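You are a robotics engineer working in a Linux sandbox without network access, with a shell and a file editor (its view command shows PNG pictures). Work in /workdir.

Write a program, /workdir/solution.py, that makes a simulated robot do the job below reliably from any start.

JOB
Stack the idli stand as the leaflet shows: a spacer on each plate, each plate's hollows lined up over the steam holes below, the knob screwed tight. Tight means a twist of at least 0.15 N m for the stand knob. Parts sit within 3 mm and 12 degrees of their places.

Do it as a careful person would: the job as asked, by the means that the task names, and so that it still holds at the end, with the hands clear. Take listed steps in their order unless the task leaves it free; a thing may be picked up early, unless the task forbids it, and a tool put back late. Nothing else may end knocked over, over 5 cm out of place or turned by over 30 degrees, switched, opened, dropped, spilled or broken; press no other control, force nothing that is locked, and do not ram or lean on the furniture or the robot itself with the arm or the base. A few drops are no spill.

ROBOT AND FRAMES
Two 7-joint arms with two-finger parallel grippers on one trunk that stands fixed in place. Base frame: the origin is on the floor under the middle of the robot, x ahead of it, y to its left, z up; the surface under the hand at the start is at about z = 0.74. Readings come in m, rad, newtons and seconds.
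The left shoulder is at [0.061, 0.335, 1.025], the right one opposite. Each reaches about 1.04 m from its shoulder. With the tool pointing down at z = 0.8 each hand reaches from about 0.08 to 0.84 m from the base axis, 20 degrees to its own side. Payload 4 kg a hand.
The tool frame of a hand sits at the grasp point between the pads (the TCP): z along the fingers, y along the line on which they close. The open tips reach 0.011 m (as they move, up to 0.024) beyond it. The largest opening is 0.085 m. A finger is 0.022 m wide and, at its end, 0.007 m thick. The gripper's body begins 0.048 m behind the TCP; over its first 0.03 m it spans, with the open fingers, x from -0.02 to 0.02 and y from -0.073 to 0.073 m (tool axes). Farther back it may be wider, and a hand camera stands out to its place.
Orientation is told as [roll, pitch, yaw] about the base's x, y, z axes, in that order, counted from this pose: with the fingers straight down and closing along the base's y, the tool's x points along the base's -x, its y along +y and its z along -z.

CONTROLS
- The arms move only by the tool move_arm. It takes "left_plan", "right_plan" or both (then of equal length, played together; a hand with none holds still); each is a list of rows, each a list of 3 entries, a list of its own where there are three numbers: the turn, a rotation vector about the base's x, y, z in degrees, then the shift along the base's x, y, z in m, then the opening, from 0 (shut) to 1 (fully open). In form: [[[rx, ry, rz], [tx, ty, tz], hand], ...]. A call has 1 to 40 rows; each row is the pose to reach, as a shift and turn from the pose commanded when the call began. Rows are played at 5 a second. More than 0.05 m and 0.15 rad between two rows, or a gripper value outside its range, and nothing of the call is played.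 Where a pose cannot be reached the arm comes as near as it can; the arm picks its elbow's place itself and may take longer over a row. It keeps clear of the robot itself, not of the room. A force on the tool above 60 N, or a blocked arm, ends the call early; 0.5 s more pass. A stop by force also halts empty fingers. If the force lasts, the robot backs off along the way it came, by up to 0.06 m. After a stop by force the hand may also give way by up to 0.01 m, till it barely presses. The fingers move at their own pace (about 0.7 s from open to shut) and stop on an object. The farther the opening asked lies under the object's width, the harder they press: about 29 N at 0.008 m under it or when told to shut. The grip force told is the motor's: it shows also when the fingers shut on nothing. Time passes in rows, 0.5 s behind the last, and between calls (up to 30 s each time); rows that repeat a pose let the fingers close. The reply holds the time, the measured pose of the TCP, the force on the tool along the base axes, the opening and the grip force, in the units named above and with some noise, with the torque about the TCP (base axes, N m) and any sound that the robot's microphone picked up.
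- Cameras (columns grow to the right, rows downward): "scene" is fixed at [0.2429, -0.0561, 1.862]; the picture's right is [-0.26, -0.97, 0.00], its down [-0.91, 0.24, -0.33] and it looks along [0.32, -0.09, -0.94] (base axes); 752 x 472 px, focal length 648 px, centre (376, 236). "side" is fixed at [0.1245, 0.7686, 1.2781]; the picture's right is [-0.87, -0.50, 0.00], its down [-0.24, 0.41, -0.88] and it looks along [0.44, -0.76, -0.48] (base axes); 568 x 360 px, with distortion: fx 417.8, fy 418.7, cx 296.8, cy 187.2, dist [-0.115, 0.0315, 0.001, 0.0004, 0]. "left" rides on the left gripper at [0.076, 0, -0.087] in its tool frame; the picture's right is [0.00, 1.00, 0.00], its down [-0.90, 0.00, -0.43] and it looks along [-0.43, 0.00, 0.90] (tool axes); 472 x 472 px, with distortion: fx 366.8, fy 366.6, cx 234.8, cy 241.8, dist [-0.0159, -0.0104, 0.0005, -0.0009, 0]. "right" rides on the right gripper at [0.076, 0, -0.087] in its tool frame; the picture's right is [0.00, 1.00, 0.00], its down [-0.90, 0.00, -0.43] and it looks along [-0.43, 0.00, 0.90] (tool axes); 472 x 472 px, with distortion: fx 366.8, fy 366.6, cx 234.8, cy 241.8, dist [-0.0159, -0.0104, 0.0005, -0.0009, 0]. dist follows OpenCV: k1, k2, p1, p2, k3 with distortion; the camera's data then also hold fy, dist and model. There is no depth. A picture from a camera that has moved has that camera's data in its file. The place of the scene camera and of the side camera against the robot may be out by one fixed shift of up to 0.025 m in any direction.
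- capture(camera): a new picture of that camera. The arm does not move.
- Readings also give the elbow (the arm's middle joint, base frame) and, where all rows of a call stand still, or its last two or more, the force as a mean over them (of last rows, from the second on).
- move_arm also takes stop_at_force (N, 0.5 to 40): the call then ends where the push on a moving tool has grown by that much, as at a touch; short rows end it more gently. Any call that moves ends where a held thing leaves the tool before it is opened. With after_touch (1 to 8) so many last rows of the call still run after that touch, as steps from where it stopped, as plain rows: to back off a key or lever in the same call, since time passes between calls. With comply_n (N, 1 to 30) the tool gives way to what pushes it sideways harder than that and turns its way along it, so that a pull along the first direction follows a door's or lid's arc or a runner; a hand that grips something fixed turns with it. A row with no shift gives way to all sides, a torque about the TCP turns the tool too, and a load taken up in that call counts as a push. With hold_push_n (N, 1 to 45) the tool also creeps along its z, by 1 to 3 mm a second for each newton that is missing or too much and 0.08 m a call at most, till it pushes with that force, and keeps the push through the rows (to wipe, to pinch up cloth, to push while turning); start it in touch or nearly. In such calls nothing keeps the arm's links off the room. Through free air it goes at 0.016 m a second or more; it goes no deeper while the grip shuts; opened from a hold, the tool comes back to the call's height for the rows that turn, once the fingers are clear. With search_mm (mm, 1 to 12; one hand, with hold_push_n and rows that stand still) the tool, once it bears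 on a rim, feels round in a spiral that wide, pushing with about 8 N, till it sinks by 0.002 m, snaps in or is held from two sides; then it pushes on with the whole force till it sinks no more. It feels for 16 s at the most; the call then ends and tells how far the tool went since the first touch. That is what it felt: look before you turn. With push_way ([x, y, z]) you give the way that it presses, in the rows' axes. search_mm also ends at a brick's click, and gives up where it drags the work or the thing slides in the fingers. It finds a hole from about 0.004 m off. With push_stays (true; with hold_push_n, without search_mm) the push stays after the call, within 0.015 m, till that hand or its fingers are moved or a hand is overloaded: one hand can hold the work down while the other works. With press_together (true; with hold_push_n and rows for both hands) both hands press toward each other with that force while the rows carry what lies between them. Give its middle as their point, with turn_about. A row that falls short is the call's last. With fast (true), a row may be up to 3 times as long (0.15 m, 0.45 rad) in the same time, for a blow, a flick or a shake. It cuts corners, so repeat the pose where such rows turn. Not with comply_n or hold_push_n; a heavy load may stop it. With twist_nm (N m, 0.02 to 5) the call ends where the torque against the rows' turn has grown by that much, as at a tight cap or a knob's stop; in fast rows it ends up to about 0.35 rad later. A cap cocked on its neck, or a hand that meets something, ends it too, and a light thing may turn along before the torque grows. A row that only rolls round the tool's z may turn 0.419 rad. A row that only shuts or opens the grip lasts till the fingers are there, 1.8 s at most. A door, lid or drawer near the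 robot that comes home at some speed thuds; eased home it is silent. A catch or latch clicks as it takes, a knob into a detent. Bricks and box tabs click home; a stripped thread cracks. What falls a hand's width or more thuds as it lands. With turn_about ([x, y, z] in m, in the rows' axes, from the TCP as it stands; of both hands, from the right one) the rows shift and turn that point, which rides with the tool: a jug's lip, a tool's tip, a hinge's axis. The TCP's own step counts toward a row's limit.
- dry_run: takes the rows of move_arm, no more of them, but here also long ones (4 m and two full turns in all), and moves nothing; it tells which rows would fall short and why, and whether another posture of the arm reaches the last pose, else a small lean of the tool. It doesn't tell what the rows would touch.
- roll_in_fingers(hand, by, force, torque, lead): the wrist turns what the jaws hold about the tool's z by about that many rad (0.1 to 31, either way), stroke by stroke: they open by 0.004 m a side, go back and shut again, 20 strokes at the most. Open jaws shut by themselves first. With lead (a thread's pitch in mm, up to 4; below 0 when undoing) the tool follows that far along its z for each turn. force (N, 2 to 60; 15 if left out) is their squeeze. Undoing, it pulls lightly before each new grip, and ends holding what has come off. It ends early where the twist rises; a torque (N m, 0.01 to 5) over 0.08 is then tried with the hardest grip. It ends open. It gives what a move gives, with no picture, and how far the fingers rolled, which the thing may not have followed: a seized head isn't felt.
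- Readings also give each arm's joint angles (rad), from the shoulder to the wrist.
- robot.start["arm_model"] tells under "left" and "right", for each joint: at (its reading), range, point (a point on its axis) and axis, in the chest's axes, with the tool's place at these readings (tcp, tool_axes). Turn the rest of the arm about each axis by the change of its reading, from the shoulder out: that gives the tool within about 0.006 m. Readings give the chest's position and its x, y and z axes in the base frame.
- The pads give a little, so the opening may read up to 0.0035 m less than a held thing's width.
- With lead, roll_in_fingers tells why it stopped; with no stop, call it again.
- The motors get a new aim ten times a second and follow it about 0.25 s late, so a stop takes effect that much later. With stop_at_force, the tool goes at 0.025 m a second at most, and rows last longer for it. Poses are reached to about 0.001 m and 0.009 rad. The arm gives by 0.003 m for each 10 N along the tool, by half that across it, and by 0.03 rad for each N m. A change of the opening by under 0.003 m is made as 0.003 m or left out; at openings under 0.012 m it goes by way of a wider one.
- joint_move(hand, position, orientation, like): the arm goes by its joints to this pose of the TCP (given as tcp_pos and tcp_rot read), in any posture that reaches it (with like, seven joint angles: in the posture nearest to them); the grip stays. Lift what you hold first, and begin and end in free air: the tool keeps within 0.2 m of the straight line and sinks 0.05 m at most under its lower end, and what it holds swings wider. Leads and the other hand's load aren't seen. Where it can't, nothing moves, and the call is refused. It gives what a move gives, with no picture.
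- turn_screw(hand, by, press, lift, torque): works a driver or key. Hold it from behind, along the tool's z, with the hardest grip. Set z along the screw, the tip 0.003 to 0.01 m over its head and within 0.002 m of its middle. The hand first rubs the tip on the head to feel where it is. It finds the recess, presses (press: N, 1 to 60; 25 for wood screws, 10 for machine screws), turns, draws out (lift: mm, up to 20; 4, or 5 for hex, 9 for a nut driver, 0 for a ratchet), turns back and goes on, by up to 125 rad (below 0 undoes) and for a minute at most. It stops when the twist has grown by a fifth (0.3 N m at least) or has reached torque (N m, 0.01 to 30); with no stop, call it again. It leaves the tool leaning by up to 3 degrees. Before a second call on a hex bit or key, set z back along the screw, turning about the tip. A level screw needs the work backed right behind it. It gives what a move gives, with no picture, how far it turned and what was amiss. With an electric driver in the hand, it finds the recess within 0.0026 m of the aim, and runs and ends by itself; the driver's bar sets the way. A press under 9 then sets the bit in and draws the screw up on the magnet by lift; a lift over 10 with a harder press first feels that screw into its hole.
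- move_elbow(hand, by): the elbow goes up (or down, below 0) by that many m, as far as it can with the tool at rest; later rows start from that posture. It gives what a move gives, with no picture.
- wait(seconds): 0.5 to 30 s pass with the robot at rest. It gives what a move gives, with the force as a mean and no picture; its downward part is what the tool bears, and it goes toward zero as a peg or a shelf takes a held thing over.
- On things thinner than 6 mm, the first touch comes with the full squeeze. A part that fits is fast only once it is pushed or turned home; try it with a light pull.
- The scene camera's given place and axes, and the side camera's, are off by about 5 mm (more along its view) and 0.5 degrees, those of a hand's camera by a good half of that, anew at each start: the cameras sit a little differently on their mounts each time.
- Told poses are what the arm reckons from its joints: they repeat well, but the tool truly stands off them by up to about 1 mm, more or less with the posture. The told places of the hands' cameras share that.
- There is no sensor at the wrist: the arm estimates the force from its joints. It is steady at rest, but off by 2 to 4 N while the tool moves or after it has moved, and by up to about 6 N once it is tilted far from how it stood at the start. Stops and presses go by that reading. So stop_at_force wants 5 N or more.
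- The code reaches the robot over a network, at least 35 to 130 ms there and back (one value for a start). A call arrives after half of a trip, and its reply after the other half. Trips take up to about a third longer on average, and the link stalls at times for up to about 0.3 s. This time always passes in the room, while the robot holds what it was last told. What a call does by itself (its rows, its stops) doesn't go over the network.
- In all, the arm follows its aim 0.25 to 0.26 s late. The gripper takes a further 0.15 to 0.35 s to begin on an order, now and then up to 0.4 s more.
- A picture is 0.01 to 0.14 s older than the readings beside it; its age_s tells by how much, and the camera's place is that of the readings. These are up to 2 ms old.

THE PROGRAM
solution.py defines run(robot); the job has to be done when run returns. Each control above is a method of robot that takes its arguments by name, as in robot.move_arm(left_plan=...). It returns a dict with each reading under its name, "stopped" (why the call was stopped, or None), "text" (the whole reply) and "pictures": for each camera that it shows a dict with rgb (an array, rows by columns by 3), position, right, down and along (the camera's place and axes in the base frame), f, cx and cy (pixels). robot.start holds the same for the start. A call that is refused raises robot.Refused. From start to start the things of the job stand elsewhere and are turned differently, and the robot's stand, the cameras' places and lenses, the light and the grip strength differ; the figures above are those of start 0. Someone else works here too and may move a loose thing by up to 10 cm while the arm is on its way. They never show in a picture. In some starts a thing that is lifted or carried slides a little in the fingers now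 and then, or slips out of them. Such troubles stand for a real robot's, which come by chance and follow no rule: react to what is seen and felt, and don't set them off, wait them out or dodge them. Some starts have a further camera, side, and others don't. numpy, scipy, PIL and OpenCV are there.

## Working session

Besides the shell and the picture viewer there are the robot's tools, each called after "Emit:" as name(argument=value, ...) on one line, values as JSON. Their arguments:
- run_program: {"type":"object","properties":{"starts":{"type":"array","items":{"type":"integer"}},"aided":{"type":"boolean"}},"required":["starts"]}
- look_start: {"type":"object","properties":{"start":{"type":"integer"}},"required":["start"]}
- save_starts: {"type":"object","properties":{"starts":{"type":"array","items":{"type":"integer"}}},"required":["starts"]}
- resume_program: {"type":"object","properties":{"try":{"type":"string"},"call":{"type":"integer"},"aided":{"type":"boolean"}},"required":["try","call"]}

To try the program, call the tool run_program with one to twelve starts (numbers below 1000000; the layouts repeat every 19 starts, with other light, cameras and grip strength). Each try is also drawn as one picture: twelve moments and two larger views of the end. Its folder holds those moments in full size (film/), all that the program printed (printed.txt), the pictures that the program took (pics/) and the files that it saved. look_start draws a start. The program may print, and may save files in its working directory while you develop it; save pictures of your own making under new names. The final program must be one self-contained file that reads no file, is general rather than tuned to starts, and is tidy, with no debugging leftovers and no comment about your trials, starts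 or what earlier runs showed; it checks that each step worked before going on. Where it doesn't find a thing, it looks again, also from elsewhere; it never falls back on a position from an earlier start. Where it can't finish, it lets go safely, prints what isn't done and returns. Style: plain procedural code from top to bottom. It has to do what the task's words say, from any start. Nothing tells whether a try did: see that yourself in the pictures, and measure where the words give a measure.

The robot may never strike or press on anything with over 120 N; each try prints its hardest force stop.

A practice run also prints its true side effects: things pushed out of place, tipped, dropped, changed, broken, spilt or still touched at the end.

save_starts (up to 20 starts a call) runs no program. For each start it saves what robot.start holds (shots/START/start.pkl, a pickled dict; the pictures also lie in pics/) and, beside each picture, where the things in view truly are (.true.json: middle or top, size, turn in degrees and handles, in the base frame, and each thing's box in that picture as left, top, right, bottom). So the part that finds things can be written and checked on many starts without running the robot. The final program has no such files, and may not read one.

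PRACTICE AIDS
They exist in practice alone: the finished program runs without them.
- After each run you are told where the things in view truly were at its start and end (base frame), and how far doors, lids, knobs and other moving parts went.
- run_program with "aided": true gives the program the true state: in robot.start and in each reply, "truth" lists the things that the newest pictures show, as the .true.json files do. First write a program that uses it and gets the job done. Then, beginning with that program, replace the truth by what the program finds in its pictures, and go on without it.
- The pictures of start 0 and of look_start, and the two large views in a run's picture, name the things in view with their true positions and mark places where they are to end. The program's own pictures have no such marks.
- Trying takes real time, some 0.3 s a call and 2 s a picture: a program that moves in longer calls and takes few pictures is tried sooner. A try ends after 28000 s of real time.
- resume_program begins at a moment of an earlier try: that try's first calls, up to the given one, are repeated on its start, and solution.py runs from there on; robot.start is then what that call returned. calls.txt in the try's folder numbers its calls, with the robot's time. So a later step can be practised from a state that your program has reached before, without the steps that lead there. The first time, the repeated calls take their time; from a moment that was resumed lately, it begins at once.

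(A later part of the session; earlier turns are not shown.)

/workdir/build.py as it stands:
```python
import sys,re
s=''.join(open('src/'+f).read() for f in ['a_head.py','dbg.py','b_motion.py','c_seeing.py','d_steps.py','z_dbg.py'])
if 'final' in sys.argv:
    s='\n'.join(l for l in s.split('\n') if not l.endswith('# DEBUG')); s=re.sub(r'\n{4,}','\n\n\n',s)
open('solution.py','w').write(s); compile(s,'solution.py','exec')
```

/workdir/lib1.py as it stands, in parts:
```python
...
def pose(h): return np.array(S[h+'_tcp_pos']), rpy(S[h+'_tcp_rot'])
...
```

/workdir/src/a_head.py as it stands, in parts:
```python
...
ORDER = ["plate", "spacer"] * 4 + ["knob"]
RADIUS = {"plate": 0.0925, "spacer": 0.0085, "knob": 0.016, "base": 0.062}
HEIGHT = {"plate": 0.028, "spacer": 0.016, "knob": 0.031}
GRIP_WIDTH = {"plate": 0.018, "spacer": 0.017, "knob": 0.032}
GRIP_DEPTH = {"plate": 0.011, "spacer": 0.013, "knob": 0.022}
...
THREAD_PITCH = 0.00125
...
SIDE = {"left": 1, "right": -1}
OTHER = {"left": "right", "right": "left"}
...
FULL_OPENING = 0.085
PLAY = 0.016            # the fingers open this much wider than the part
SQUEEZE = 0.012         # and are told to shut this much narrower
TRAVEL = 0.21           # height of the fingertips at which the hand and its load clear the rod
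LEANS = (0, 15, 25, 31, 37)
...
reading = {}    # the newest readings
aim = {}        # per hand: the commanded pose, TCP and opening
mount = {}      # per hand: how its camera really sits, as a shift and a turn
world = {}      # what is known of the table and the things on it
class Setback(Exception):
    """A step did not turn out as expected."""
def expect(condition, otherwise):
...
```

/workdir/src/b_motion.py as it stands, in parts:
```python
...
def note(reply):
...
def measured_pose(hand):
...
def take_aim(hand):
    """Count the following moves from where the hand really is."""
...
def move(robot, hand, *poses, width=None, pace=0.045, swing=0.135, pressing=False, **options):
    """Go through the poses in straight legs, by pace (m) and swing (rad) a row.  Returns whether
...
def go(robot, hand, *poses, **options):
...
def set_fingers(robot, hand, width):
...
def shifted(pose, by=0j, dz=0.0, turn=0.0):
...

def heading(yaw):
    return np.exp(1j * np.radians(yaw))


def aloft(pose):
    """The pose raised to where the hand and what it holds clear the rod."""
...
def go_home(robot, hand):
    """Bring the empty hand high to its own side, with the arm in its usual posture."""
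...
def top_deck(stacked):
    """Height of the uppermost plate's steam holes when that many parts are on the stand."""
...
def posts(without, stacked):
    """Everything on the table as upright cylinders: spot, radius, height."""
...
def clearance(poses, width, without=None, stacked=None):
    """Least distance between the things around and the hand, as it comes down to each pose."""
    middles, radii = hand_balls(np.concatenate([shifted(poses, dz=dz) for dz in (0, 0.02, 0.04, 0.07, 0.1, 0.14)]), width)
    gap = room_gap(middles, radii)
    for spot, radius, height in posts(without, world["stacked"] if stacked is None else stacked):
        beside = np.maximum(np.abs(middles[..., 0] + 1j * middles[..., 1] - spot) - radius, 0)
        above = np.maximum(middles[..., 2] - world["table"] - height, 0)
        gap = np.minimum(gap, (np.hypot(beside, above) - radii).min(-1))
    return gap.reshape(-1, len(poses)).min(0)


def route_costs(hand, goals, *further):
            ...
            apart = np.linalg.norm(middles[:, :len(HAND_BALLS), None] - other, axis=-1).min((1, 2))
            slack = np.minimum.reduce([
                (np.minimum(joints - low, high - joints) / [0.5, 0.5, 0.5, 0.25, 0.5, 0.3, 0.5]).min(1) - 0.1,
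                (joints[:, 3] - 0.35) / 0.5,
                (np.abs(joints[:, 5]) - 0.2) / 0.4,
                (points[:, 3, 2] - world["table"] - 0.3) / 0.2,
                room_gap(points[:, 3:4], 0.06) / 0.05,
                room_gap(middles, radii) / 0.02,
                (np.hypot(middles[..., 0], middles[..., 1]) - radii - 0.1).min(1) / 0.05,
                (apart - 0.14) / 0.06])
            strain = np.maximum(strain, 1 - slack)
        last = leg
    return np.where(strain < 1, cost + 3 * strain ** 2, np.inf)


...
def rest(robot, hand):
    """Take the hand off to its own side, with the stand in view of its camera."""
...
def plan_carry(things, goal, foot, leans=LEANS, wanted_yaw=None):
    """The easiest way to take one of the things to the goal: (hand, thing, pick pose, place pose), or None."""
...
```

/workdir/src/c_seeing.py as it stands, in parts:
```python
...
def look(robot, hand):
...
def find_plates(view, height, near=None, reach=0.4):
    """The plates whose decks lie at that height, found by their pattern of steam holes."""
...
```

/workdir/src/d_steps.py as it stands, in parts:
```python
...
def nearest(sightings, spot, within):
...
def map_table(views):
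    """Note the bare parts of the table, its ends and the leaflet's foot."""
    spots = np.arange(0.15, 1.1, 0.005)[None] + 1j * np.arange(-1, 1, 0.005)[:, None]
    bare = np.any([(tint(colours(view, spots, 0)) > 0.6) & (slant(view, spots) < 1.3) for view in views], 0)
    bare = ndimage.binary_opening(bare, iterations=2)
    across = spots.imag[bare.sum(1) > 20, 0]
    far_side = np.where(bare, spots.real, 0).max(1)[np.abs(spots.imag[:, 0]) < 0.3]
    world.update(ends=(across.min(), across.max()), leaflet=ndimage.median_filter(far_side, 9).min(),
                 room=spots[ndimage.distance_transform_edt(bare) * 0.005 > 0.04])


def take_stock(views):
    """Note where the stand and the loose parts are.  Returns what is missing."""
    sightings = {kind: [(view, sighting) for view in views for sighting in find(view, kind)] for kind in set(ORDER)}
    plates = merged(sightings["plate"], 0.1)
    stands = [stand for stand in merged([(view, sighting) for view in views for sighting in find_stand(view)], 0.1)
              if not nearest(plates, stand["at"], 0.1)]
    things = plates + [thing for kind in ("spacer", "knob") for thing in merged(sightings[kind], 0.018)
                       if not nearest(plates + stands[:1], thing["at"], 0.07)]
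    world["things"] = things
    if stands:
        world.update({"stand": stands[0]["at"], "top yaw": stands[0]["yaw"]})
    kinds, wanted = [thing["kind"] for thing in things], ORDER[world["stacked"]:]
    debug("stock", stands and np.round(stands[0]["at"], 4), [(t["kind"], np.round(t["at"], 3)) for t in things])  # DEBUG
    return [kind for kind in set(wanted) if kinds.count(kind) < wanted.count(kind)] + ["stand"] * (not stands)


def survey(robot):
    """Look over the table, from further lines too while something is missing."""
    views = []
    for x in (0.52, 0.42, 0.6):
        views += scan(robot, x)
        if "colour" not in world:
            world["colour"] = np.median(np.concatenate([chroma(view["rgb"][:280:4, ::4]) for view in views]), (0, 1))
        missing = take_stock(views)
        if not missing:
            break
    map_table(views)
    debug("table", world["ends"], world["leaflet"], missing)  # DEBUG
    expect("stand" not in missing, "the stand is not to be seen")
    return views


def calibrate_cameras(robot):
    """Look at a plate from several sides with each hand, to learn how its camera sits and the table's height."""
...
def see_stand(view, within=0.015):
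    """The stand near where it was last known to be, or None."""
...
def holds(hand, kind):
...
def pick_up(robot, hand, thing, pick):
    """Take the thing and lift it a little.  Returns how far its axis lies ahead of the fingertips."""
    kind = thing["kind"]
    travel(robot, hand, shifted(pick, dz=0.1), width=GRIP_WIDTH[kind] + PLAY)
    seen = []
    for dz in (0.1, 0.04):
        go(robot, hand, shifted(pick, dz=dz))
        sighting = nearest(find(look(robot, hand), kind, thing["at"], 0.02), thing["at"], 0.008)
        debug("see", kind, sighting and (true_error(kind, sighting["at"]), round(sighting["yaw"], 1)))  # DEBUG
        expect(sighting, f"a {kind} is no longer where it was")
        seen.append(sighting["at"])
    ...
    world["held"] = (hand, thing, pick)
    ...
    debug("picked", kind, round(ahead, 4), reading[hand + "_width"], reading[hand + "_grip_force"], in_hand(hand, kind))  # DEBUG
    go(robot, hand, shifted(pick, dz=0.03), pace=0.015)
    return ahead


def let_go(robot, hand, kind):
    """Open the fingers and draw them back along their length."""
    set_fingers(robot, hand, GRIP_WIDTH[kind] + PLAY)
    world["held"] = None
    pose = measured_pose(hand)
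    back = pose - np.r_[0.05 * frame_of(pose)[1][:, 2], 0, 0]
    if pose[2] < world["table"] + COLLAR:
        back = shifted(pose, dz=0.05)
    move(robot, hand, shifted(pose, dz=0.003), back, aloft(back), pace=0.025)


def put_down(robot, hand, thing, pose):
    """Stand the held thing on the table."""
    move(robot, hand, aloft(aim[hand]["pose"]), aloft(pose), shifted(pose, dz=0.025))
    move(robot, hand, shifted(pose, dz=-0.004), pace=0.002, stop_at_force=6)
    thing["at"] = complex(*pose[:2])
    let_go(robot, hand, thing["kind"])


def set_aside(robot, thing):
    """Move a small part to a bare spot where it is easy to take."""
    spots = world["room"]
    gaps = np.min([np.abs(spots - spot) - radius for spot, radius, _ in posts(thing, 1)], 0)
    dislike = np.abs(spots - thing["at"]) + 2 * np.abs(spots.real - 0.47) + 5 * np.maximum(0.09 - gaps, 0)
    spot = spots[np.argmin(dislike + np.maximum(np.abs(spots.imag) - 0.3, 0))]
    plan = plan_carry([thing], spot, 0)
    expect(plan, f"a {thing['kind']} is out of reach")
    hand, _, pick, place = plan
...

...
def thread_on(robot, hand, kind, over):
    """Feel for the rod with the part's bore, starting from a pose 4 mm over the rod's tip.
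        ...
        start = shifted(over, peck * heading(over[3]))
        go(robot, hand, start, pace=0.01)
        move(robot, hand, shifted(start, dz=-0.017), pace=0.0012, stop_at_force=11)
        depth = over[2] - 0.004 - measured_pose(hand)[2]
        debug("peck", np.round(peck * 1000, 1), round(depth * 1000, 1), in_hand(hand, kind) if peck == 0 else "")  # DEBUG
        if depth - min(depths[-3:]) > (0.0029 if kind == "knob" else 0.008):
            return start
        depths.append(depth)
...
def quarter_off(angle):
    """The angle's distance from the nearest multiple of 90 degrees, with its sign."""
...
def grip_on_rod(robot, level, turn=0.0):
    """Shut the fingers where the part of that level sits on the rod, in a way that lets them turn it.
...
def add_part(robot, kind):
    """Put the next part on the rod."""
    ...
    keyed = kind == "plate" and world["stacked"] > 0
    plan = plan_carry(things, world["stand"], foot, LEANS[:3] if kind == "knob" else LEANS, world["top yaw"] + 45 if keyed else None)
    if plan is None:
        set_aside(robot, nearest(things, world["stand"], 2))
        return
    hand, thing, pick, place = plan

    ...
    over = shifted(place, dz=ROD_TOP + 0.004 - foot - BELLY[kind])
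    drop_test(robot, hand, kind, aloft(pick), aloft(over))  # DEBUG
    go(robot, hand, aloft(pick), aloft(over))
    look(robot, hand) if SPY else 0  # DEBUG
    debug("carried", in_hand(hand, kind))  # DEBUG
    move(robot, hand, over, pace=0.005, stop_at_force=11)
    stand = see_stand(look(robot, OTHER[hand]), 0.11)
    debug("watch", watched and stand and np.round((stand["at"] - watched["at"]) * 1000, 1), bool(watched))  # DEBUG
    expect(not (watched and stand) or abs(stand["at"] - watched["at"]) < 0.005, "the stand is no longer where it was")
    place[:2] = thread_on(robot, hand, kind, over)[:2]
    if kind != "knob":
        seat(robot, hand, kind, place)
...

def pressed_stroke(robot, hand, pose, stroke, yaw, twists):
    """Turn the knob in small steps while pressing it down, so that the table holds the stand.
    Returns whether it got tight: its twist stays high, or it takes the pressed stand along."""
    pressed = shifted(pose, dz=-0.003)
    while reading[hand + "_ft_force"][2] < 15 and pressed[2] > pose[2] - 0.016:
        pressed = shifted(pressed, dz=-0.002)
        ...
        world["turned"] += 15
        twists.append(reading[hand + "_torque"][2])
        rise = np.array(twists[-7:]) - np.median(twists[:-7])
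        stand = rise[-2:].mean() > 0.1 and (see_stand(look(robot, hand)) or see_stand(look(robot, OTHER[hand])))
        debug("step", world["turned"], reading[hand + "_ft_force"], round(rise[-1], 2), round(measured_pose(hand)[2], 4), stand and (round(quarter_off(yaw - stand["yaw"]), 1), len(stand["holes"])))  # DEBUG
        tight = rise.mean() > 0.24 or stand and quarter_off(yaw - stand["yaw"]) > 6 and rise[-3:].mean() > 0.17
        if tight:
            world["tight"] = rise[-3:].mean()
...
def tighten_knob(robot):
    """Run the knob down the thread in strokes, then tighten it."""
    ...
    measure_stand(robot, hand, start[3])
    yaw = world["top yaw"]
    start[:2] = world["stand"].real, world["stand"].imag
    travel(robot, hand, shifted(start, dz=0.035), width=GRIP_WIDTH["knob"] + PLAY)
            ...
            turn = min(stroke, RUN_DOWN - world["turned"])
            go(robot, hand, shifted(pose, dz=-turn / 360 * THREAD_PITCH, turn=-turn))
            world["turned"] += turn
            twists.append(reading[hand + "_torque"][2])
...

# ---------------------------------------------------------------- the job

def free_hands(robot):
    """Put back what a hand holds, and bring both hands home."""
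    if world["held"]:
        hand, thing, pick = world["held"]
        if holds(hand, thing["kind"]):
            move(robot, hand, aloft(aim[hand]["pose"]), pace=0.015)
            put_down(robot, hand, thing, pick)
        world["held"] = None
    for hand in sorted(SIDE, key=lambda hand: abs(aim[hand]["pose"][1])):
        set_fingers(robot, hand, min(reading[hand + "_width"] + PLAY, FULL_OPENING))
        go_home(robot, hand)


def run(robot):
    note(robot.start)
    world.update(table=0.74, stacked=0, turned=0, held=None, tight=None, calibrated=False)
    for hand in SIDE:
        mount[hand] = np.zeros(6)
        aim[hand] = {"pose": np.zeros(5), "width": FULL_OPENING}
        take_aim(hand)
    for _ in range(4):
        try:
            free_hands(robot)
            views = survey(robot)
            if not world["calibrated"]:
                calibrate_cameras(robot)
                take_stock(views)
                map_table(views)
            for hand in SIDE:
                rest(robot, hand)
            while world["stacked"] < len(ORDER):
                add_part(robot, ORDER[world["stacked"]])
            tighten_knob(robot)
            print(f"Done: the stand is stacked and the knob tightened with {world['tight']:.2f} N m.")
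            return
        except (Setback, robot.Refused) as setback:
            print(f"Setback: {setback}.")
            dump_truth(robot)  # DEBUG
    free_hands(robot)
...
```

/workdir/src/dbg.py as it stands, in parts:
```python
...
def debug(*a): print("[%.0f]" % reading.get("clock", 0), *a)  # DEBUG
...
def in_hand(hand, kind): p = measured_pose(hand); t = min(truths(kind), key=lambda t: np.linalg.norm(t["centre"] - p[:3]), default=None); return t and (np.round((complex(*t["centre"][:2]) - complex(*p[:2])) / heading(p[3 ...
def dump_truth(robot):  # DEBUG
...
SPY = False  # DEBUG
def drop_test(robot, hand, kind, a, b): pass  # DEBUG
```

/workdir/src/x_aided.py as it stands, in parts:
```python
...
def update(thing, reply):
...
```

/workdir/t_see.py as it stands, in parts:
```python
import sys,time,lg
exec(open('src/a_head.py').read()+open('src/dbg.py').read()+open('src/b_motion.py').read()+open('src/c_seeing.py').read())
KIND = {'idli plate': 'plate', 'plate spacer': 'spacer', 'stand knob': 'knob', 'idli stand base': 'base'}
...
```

View /workdir/v/m.png

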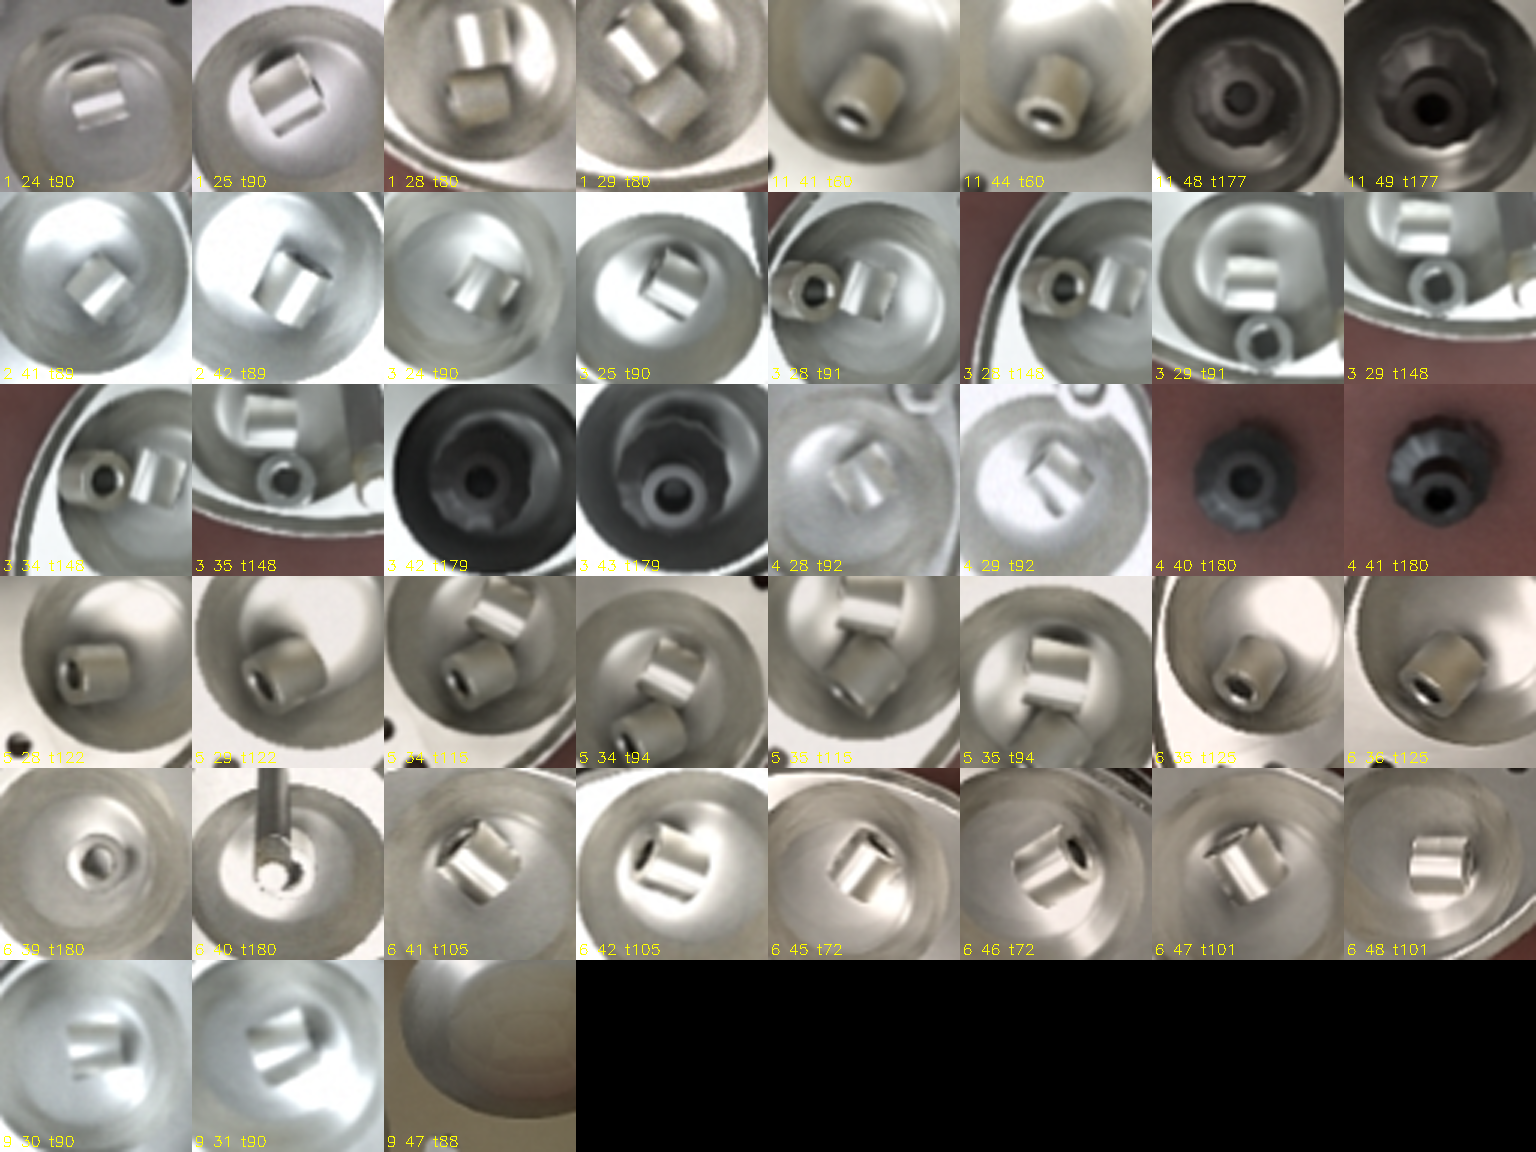

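```bash
cd /workdir && cp -r src src_ctx3 && python - <<'E'
import re
def sub(f,a,b):
    s=open(f).read(); assert s.count(a)==1,(f,a,s.count(a)); open(f,'w').write(s.replace(a,b))
H,M,C,D='src/a_head.py','src/b_motion.py','src/c_seeing.py','src/d_steps.py'
sub(H,'TRAVEL = 0.21           #','TRAVEL = 0.2            #')
sub(M,'''def heading(yaw):''','''def spot_of(poses):
    return poses[..., 0] + 1j * poses[..., 1]


def heading(yaw):''')
sub(M,'np.abs(middles[..., 0] + 1j * middles[..., 1] - spot)','np.abs(spot_of(middles) - spot)')
sub(M,'np.hypot(middles[..., 0], middles[..., 1])','np.abs(spot_of(middles))')
sub(D,'''    """Take the thing and lift it a little.  Returns''','''    """Take hold of the thing.  Returns''')
sub(D,'''    go(robot, hand, shifted(pick, dz=0.03), pace=0.015)
    return ahead
''','''    return ahead


def carry_low(robot, hand, thing, goal):
    """Carry the held thing toward the goal as far as it can go close over the table."""
    kind, start = thing["kind"], aim[hand]["pose"]
    poses = np.linspace(start, goal, 40)
    covered = np.abs(spot_of(poses) - spot_of(start))
    legs = []
    for foot in (0.012, 0.03, 0.045):
        poses[:, 2] = world["table"] + foot + HEIGHT[kind] - GRIP_DEPTH[kind]
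        gaps = clearance(poses, GRIP_WIDTH[kind], thing)
        for spot, radius, height in posts(thing, world["stacked"]):
            if height > foot - 0.008:
                gaps = np.minimum(gaps, np.abs(spot_of(poses) - spot) - radius - RADIUS[kind])
        last = np.cumprod(gaps >= np.clip(gaps[0] + 0.1 * covered, 0, 0.018)).sum() - 1
        if last >= 0 and start[2] < world["table"] + 0.07:
            legs.append((covered[last] - 4 * foot, poses[[0, last]]))
    if legs:
        debug("low leg", [np.round(leg[0], 3) for leg in legs], np.round(max(legs, key=lambda leg: leg[0])[1][1] - goal, 3))  # DEBUG
        go(robot, hand, *max(legs, key=lambda leg: leg[0])[1], pace=0.025)
''')
sub(D,'''    move(robot, hand, aloft(aim[hand]["pose"]), aloft(pose), shifted(pose, dz=0.025))
    move(robot, hand, shifted(pose, dz=-0.004), pace=0.002, stop_at_force=6)
    thing["at"] = complex(*pose[:2])
''','''    carry_low(robot, hand, thing, pose)
    if not np.allclose(np.delete(aim[hand]["pose"] - pose, 2), 0):
        move(robot, hand, aloft(aim[hand]["pose"]), pace=0.025)
        move(robot, hand, aloft(pose), shifted(pose, dz=0.025))
    move(robot, hand, shifted(pose, dz=-0.006), pace=0.003, stop_at_force=6)
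    thing["at"] = spot_of(pose)
''')
sub(D,'''def set_aside(robot, thing):
    """Move a small part to a bare spot where it is easy to take."""
    spots = world["room"]
    gaps = np.min([np.abs(spots - spot) - radius for spot, radius, _ in posts(thing, 1)], 0)
    dislike = np.abs(spots - thing["at"]) + 2 * np.abs(spots.real - 0.47) + 5 * np.maximum(0.09 - gaps, 0)
    spot = spots[np.argmin(dislike + np.maximum(np.abs(spots.imag) - 0.3, 0))]
    plan = plan_carry([thing], spot, 0)
''','''def free_spot(thing):
    """A bare spot near the thing where it would be easy to take."""
    spots, radius = world["room"], RADIUS[thing["kind"]]
    gaps = np.min([np.abs(spots - spot) - size - radius for spot, size, _ in posts(thing, 1)], 0)
    dislike = np.abs(spots - thing["at"]) + 2 * np.abs(spots.real - 0.5) + np.maximum(np.abs(spots.imag) - 0.3, 0)
    dislike += 5 * np.maximum(0.09 - radius - gaps, 0) + 50 * np.maximum(0.015 - np.minimum(gaps, world["edge gap"] - radius), 0)
    return spots[dislike.argmin()]


def set_aside(robot, thing):
    plan = plan_carry([thing], free_spot(thing), 0)
''')
sub(D,'''    world.update(ends=(across.min(), across.max()), leaflet=ndimage.median_filter(far_side, 9).min(),
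                 room=spots[ndimage.distance_transform_edt(bare) * 0.005 > 0.04])
''','''    top = np.zeros(bare.shape, np.uint8)
    cv2.fillConvexPoly(top, cv2.convexHull(cv2.findNonZero(bare.astype(np.uint8))), 1)
    world.update(ends=(across.min(), across.max()), leaflet=ndimage.median_filter(far_side, 9).min())
    edge_gap = ndimage.distance_transform_edt(top & (spots.real < world["leaflet"])) * 0.005
    world.update({"room": spots[edge_gap > 0.04], "edge gap": edge_gap[edge_gap > 0.04]})
''')
sub(D,'''        if depth - min(depths[-3:]) > (0.0029 if kind == "knob" else 0.008):
''','''        expect(kind != "knob" or depth < 0.011, "the knob met no rod")
        if depth - min(depths[-3:]) > (0.0029 if kind == "knob" else 0.008):
''')
sub(D,'''    plan = plan_carry(things, world["stand"], foot, LEANS[:3] if kind == "knob" else LEANS, world["top yaw"] + 45 if keyed else None)
    if plan is None:
        set_aside(robot, nearest(things, world["stand"], 2))
        return
''','''    request = things, world["stand"], foot, LEANS[:3] if kind == "knob" else LEANS, world["top yaw"] + 45 if keyed else None
    plan = plan_carry(*request)
    if not plan:
        set_aside(robot, nearest(things, world["stand"], 2))
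        plan = plan_carry(*request)
    expect(plan, f"no {kind} can be brought to the rod")
''')
sub(D,'''    drop_test(robot, hand, kind, aloft(pick), aloft(over))  # DEBUG
    go(robot, hand, aloft(pick), aloft(over))
    look(robot, hand) if SPY else 0  # DEBUG
    debug("carried", in_hand(hand, kind))  # DEBUG
    move(robot, hand, over, pace=0.005, stop_at_force=11)
''','''    carry_low(robot, hand, thing, over)
''')
sub(D,'''    place[:2] = thread_on(robot, hand, kind, over)[:2]
''','''    drop_test(robot, hand, kind, over, place)  # DEBUG
    go(robot, hand, aloft(aim[hand]["pose"]), aloft(over), over)
    expect(holds(hand, kind), f"the {kind} is no longer in the fingers")
    place[:2] = thread_on(robot, hand, kind, over)[:2]
''')
sub(D,'''        go(robot, hand, start, pace=0.01)
''','''        if len(depths) > 1:
            go(robot, hand, start, pace=0.01)
''')
sub('src/dbg.py','def drop_test(robot, hand, kind, a, b): pass','def drop_test(*a): pass')
# knob
sub(D,'''def pressed_stroke(robot, hand, pose, stroke, yaw, twists):''','''def stack_yaw(robot, hand):
    """How the uppermost plate is turned, as either hand sees it, or None."""
    stand = see_stand(look(robot, hand)) or see_stand(look(robot, OTHER[hand]))
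    return stand and stand["yaw"]


def pressed_stroke(robot, hand, pose, stroke, twists):''')
sub(D,'''    pressed = shifted(pose, dz=-0.003)
''','''    first_yaw = stack_yaw(robot, hand)
    pressed = shifted(pose, dz=-0.003)
''')
sub(D,'''        stand = rise[-2:].mean() > 0.1 and (see_stand(look(robot, hand)) or see_stand(look(robot, OTHER[hand])))
        debug("step", world["turned"], reading[hand + "_ft_force"], round(rise[-1], 2), round(measured_pose(hand)[2], 4), stand and (round(quarter_off(yaw - stand["yaw"]), 1), len(stand["holes"])))  # DEBUG
        tight = rise.mean() > 0.24 or stand and quarter_off(yaw - stand["yaw"]) > 6 and rise[-3:].mean() > 0.17
''','''        yaw = stack_yaw(robot, hand) if rise[-2:].mean() > 0.1 else None
        dragged = 0 if None in (first_yaw, yaw) else (first_yaw - yaw + 10) % 90 - 10
        debug("step", world["turned"], reading[hand + "_ft_force"], round(rise[-1], 2), round(measured_pose(hand)[2], 4), yaw and round(dragged, 1))  # DEBUG
        tight = rise.mean() > 0.24 or dragged > 6 and rise[-3:].mean() > 0.17
''')
sub(D,'''    yaw = world["top yaw"]
    start[:2]''','''    start[:2]''')
sub(D,'pressed_stroke(robot, hand, pose, stroke, yaw, twists):\n            let_go','pressed_stroke(robot, hand, pose, stroke, twists):\n            let_go')
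sub(D,'''            go(robot, hand, shifted(pose, dz=-turn / 360 * THREAD_PITCH, turn=-turn))
''','''            go(robot, hand, shifted(pose, dz=-0.004), shifted(pose, dz=-0.004, turn=-turn), pressing=True)
''')
sub(D,'''            twists.append(reading[hand + "_torque"][2])
        elif''','''            twists.append(reading[hand + "_torque"][2])
            debug("free", world["turned"], reading[hand + "_ft_force"], reading[hand + "_torque"][2])  # DEBUG
            go(robot, hand, shifted(pose, turn=-turn), pressing=True)
        elif''')
# count
sub(D,'''def take_stock(views):
    """Note where the stand and the loose parts are.  Returns what is missing."""
''','''def take_stock(views):
    """Note where the stand and the loose parts are.  Returns what is missing."""
    if world["lost at"] and ORDER[world["stacked"]:][:1] == ["plate"]:
        landed = [plate for view in views for plate in find_plates(view, top_deck(world["stacked"] + 1), world["stand"], 0.03)]
        world["stacked"] += bool(nearest(landed, world["stand"], 0.015))
''')
sub(D,'''    expect("stand" not in missing, "the stand is not to be seen")
    return views
''','''    expect("stand" in world, "the stand is not to be seen")
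    return views, missing
''')
s=open(D).read()
s=s[:s.index('# ---------------------------------------------------------------- the job')]
open(D,'w').write(s)
open('src/e_strays.py','w').write('''# ---------------------------------------------------------------- parts that fell

def landed_on_rod(robot):
    """Feel whether the next part has slid onto the rod."""
    kind = ORDER[world["stacked"]]
    hand, there = grip_on_rod(robot, world["stacked"])
    let_go(robot, hand, kind)
    return there


def recover(robot, views, missing):
    """Find a part that is neither counted on the stand nor standing on the table."""
    lost_at, world["lost at"] = world["lost at"], None
    if missing == ORDER[world["stacked"]:][:1] != ["plate"] and lost_at and abs(lost_at - world["stand"]) < 0.03:
        if landed_on_rod(robot):
            world["stacked"] += 1
            return
    raise Setback("not to be seen: " + ", ".join(missing))


''')
open('src/f_job.py','w').write('''# ---------------------------------------------------------------- the job

def free_hands(robot):
    """Put back what a hand holds, and bring both hands home."""
    if world["held"]:
        hand, thing, pick = world["held"]
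        if holds(hand, thing["kind"]):
            put_down(robot, hand, thing, pick)
        else:
            world.update({"held": None, "lost at": spot_of(measured_pose(hand))})
    for hand in sorted(SIDE, key=lambda hand: abs(aim[hand]["pose"][1])):
        set_fingers(robot, hand, min(reading[hand + "_width"] + PLAY, FULL_OPENING))
        go_home(robot, hand)


def work(robot):
    """Look over the table and go on with the job from there.  Returns whether it is finished."""
    views, missing = survey(robot)
    if not world["calibrated"]:
        calibrate_cameras(robot)
        missing = take_stock(views)
        map_table(views)
    for hand in SIDE:
        rest(robot, hand)
    if missing:
        recover(robot, views, missing)
        return False
    while world["stacked"] < len(ORDER):
        add_part(robot, ORDER[world["stacked"]])
    tighten_knob(robot)
    return True


def run(robot):
    note(robot.start)
    world.update({"table": 0.74, "calibrated": False, "stacked": 0, "turned": 0, "held": None, "lost at": None})
    for hand in SIDE:
        mount[hand] = np.zeros(6)
        aim[hand] = {"pose": np.zeros(5), "width": FULL_OPENING}
        take_aim(hand)
    for rounds_left in reversed(range(6)):
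        try:
            free_hands(robot)
            if rounds_left > 1 and work(robot):
                print(f"Done: the stand is stacked and the knob tightened with {world['tight']:.2f} N m.")
                return
        except (Setback, robot.Refused) as setback:
            print(f"Setback: {setback}.")
            dump_truth(robot)  # DEBUG
    print("Not done:", ", ".join(ORDER[world["stacked"]:] + ["tightening the knob"]))
''')
sub('build.py',"'d_steps.py',","'d_steps.py','e_strays.py','f_job.py',")
E
python build.py && wc solution.py
```

```text
 1096  6734 54871 solution.py
```

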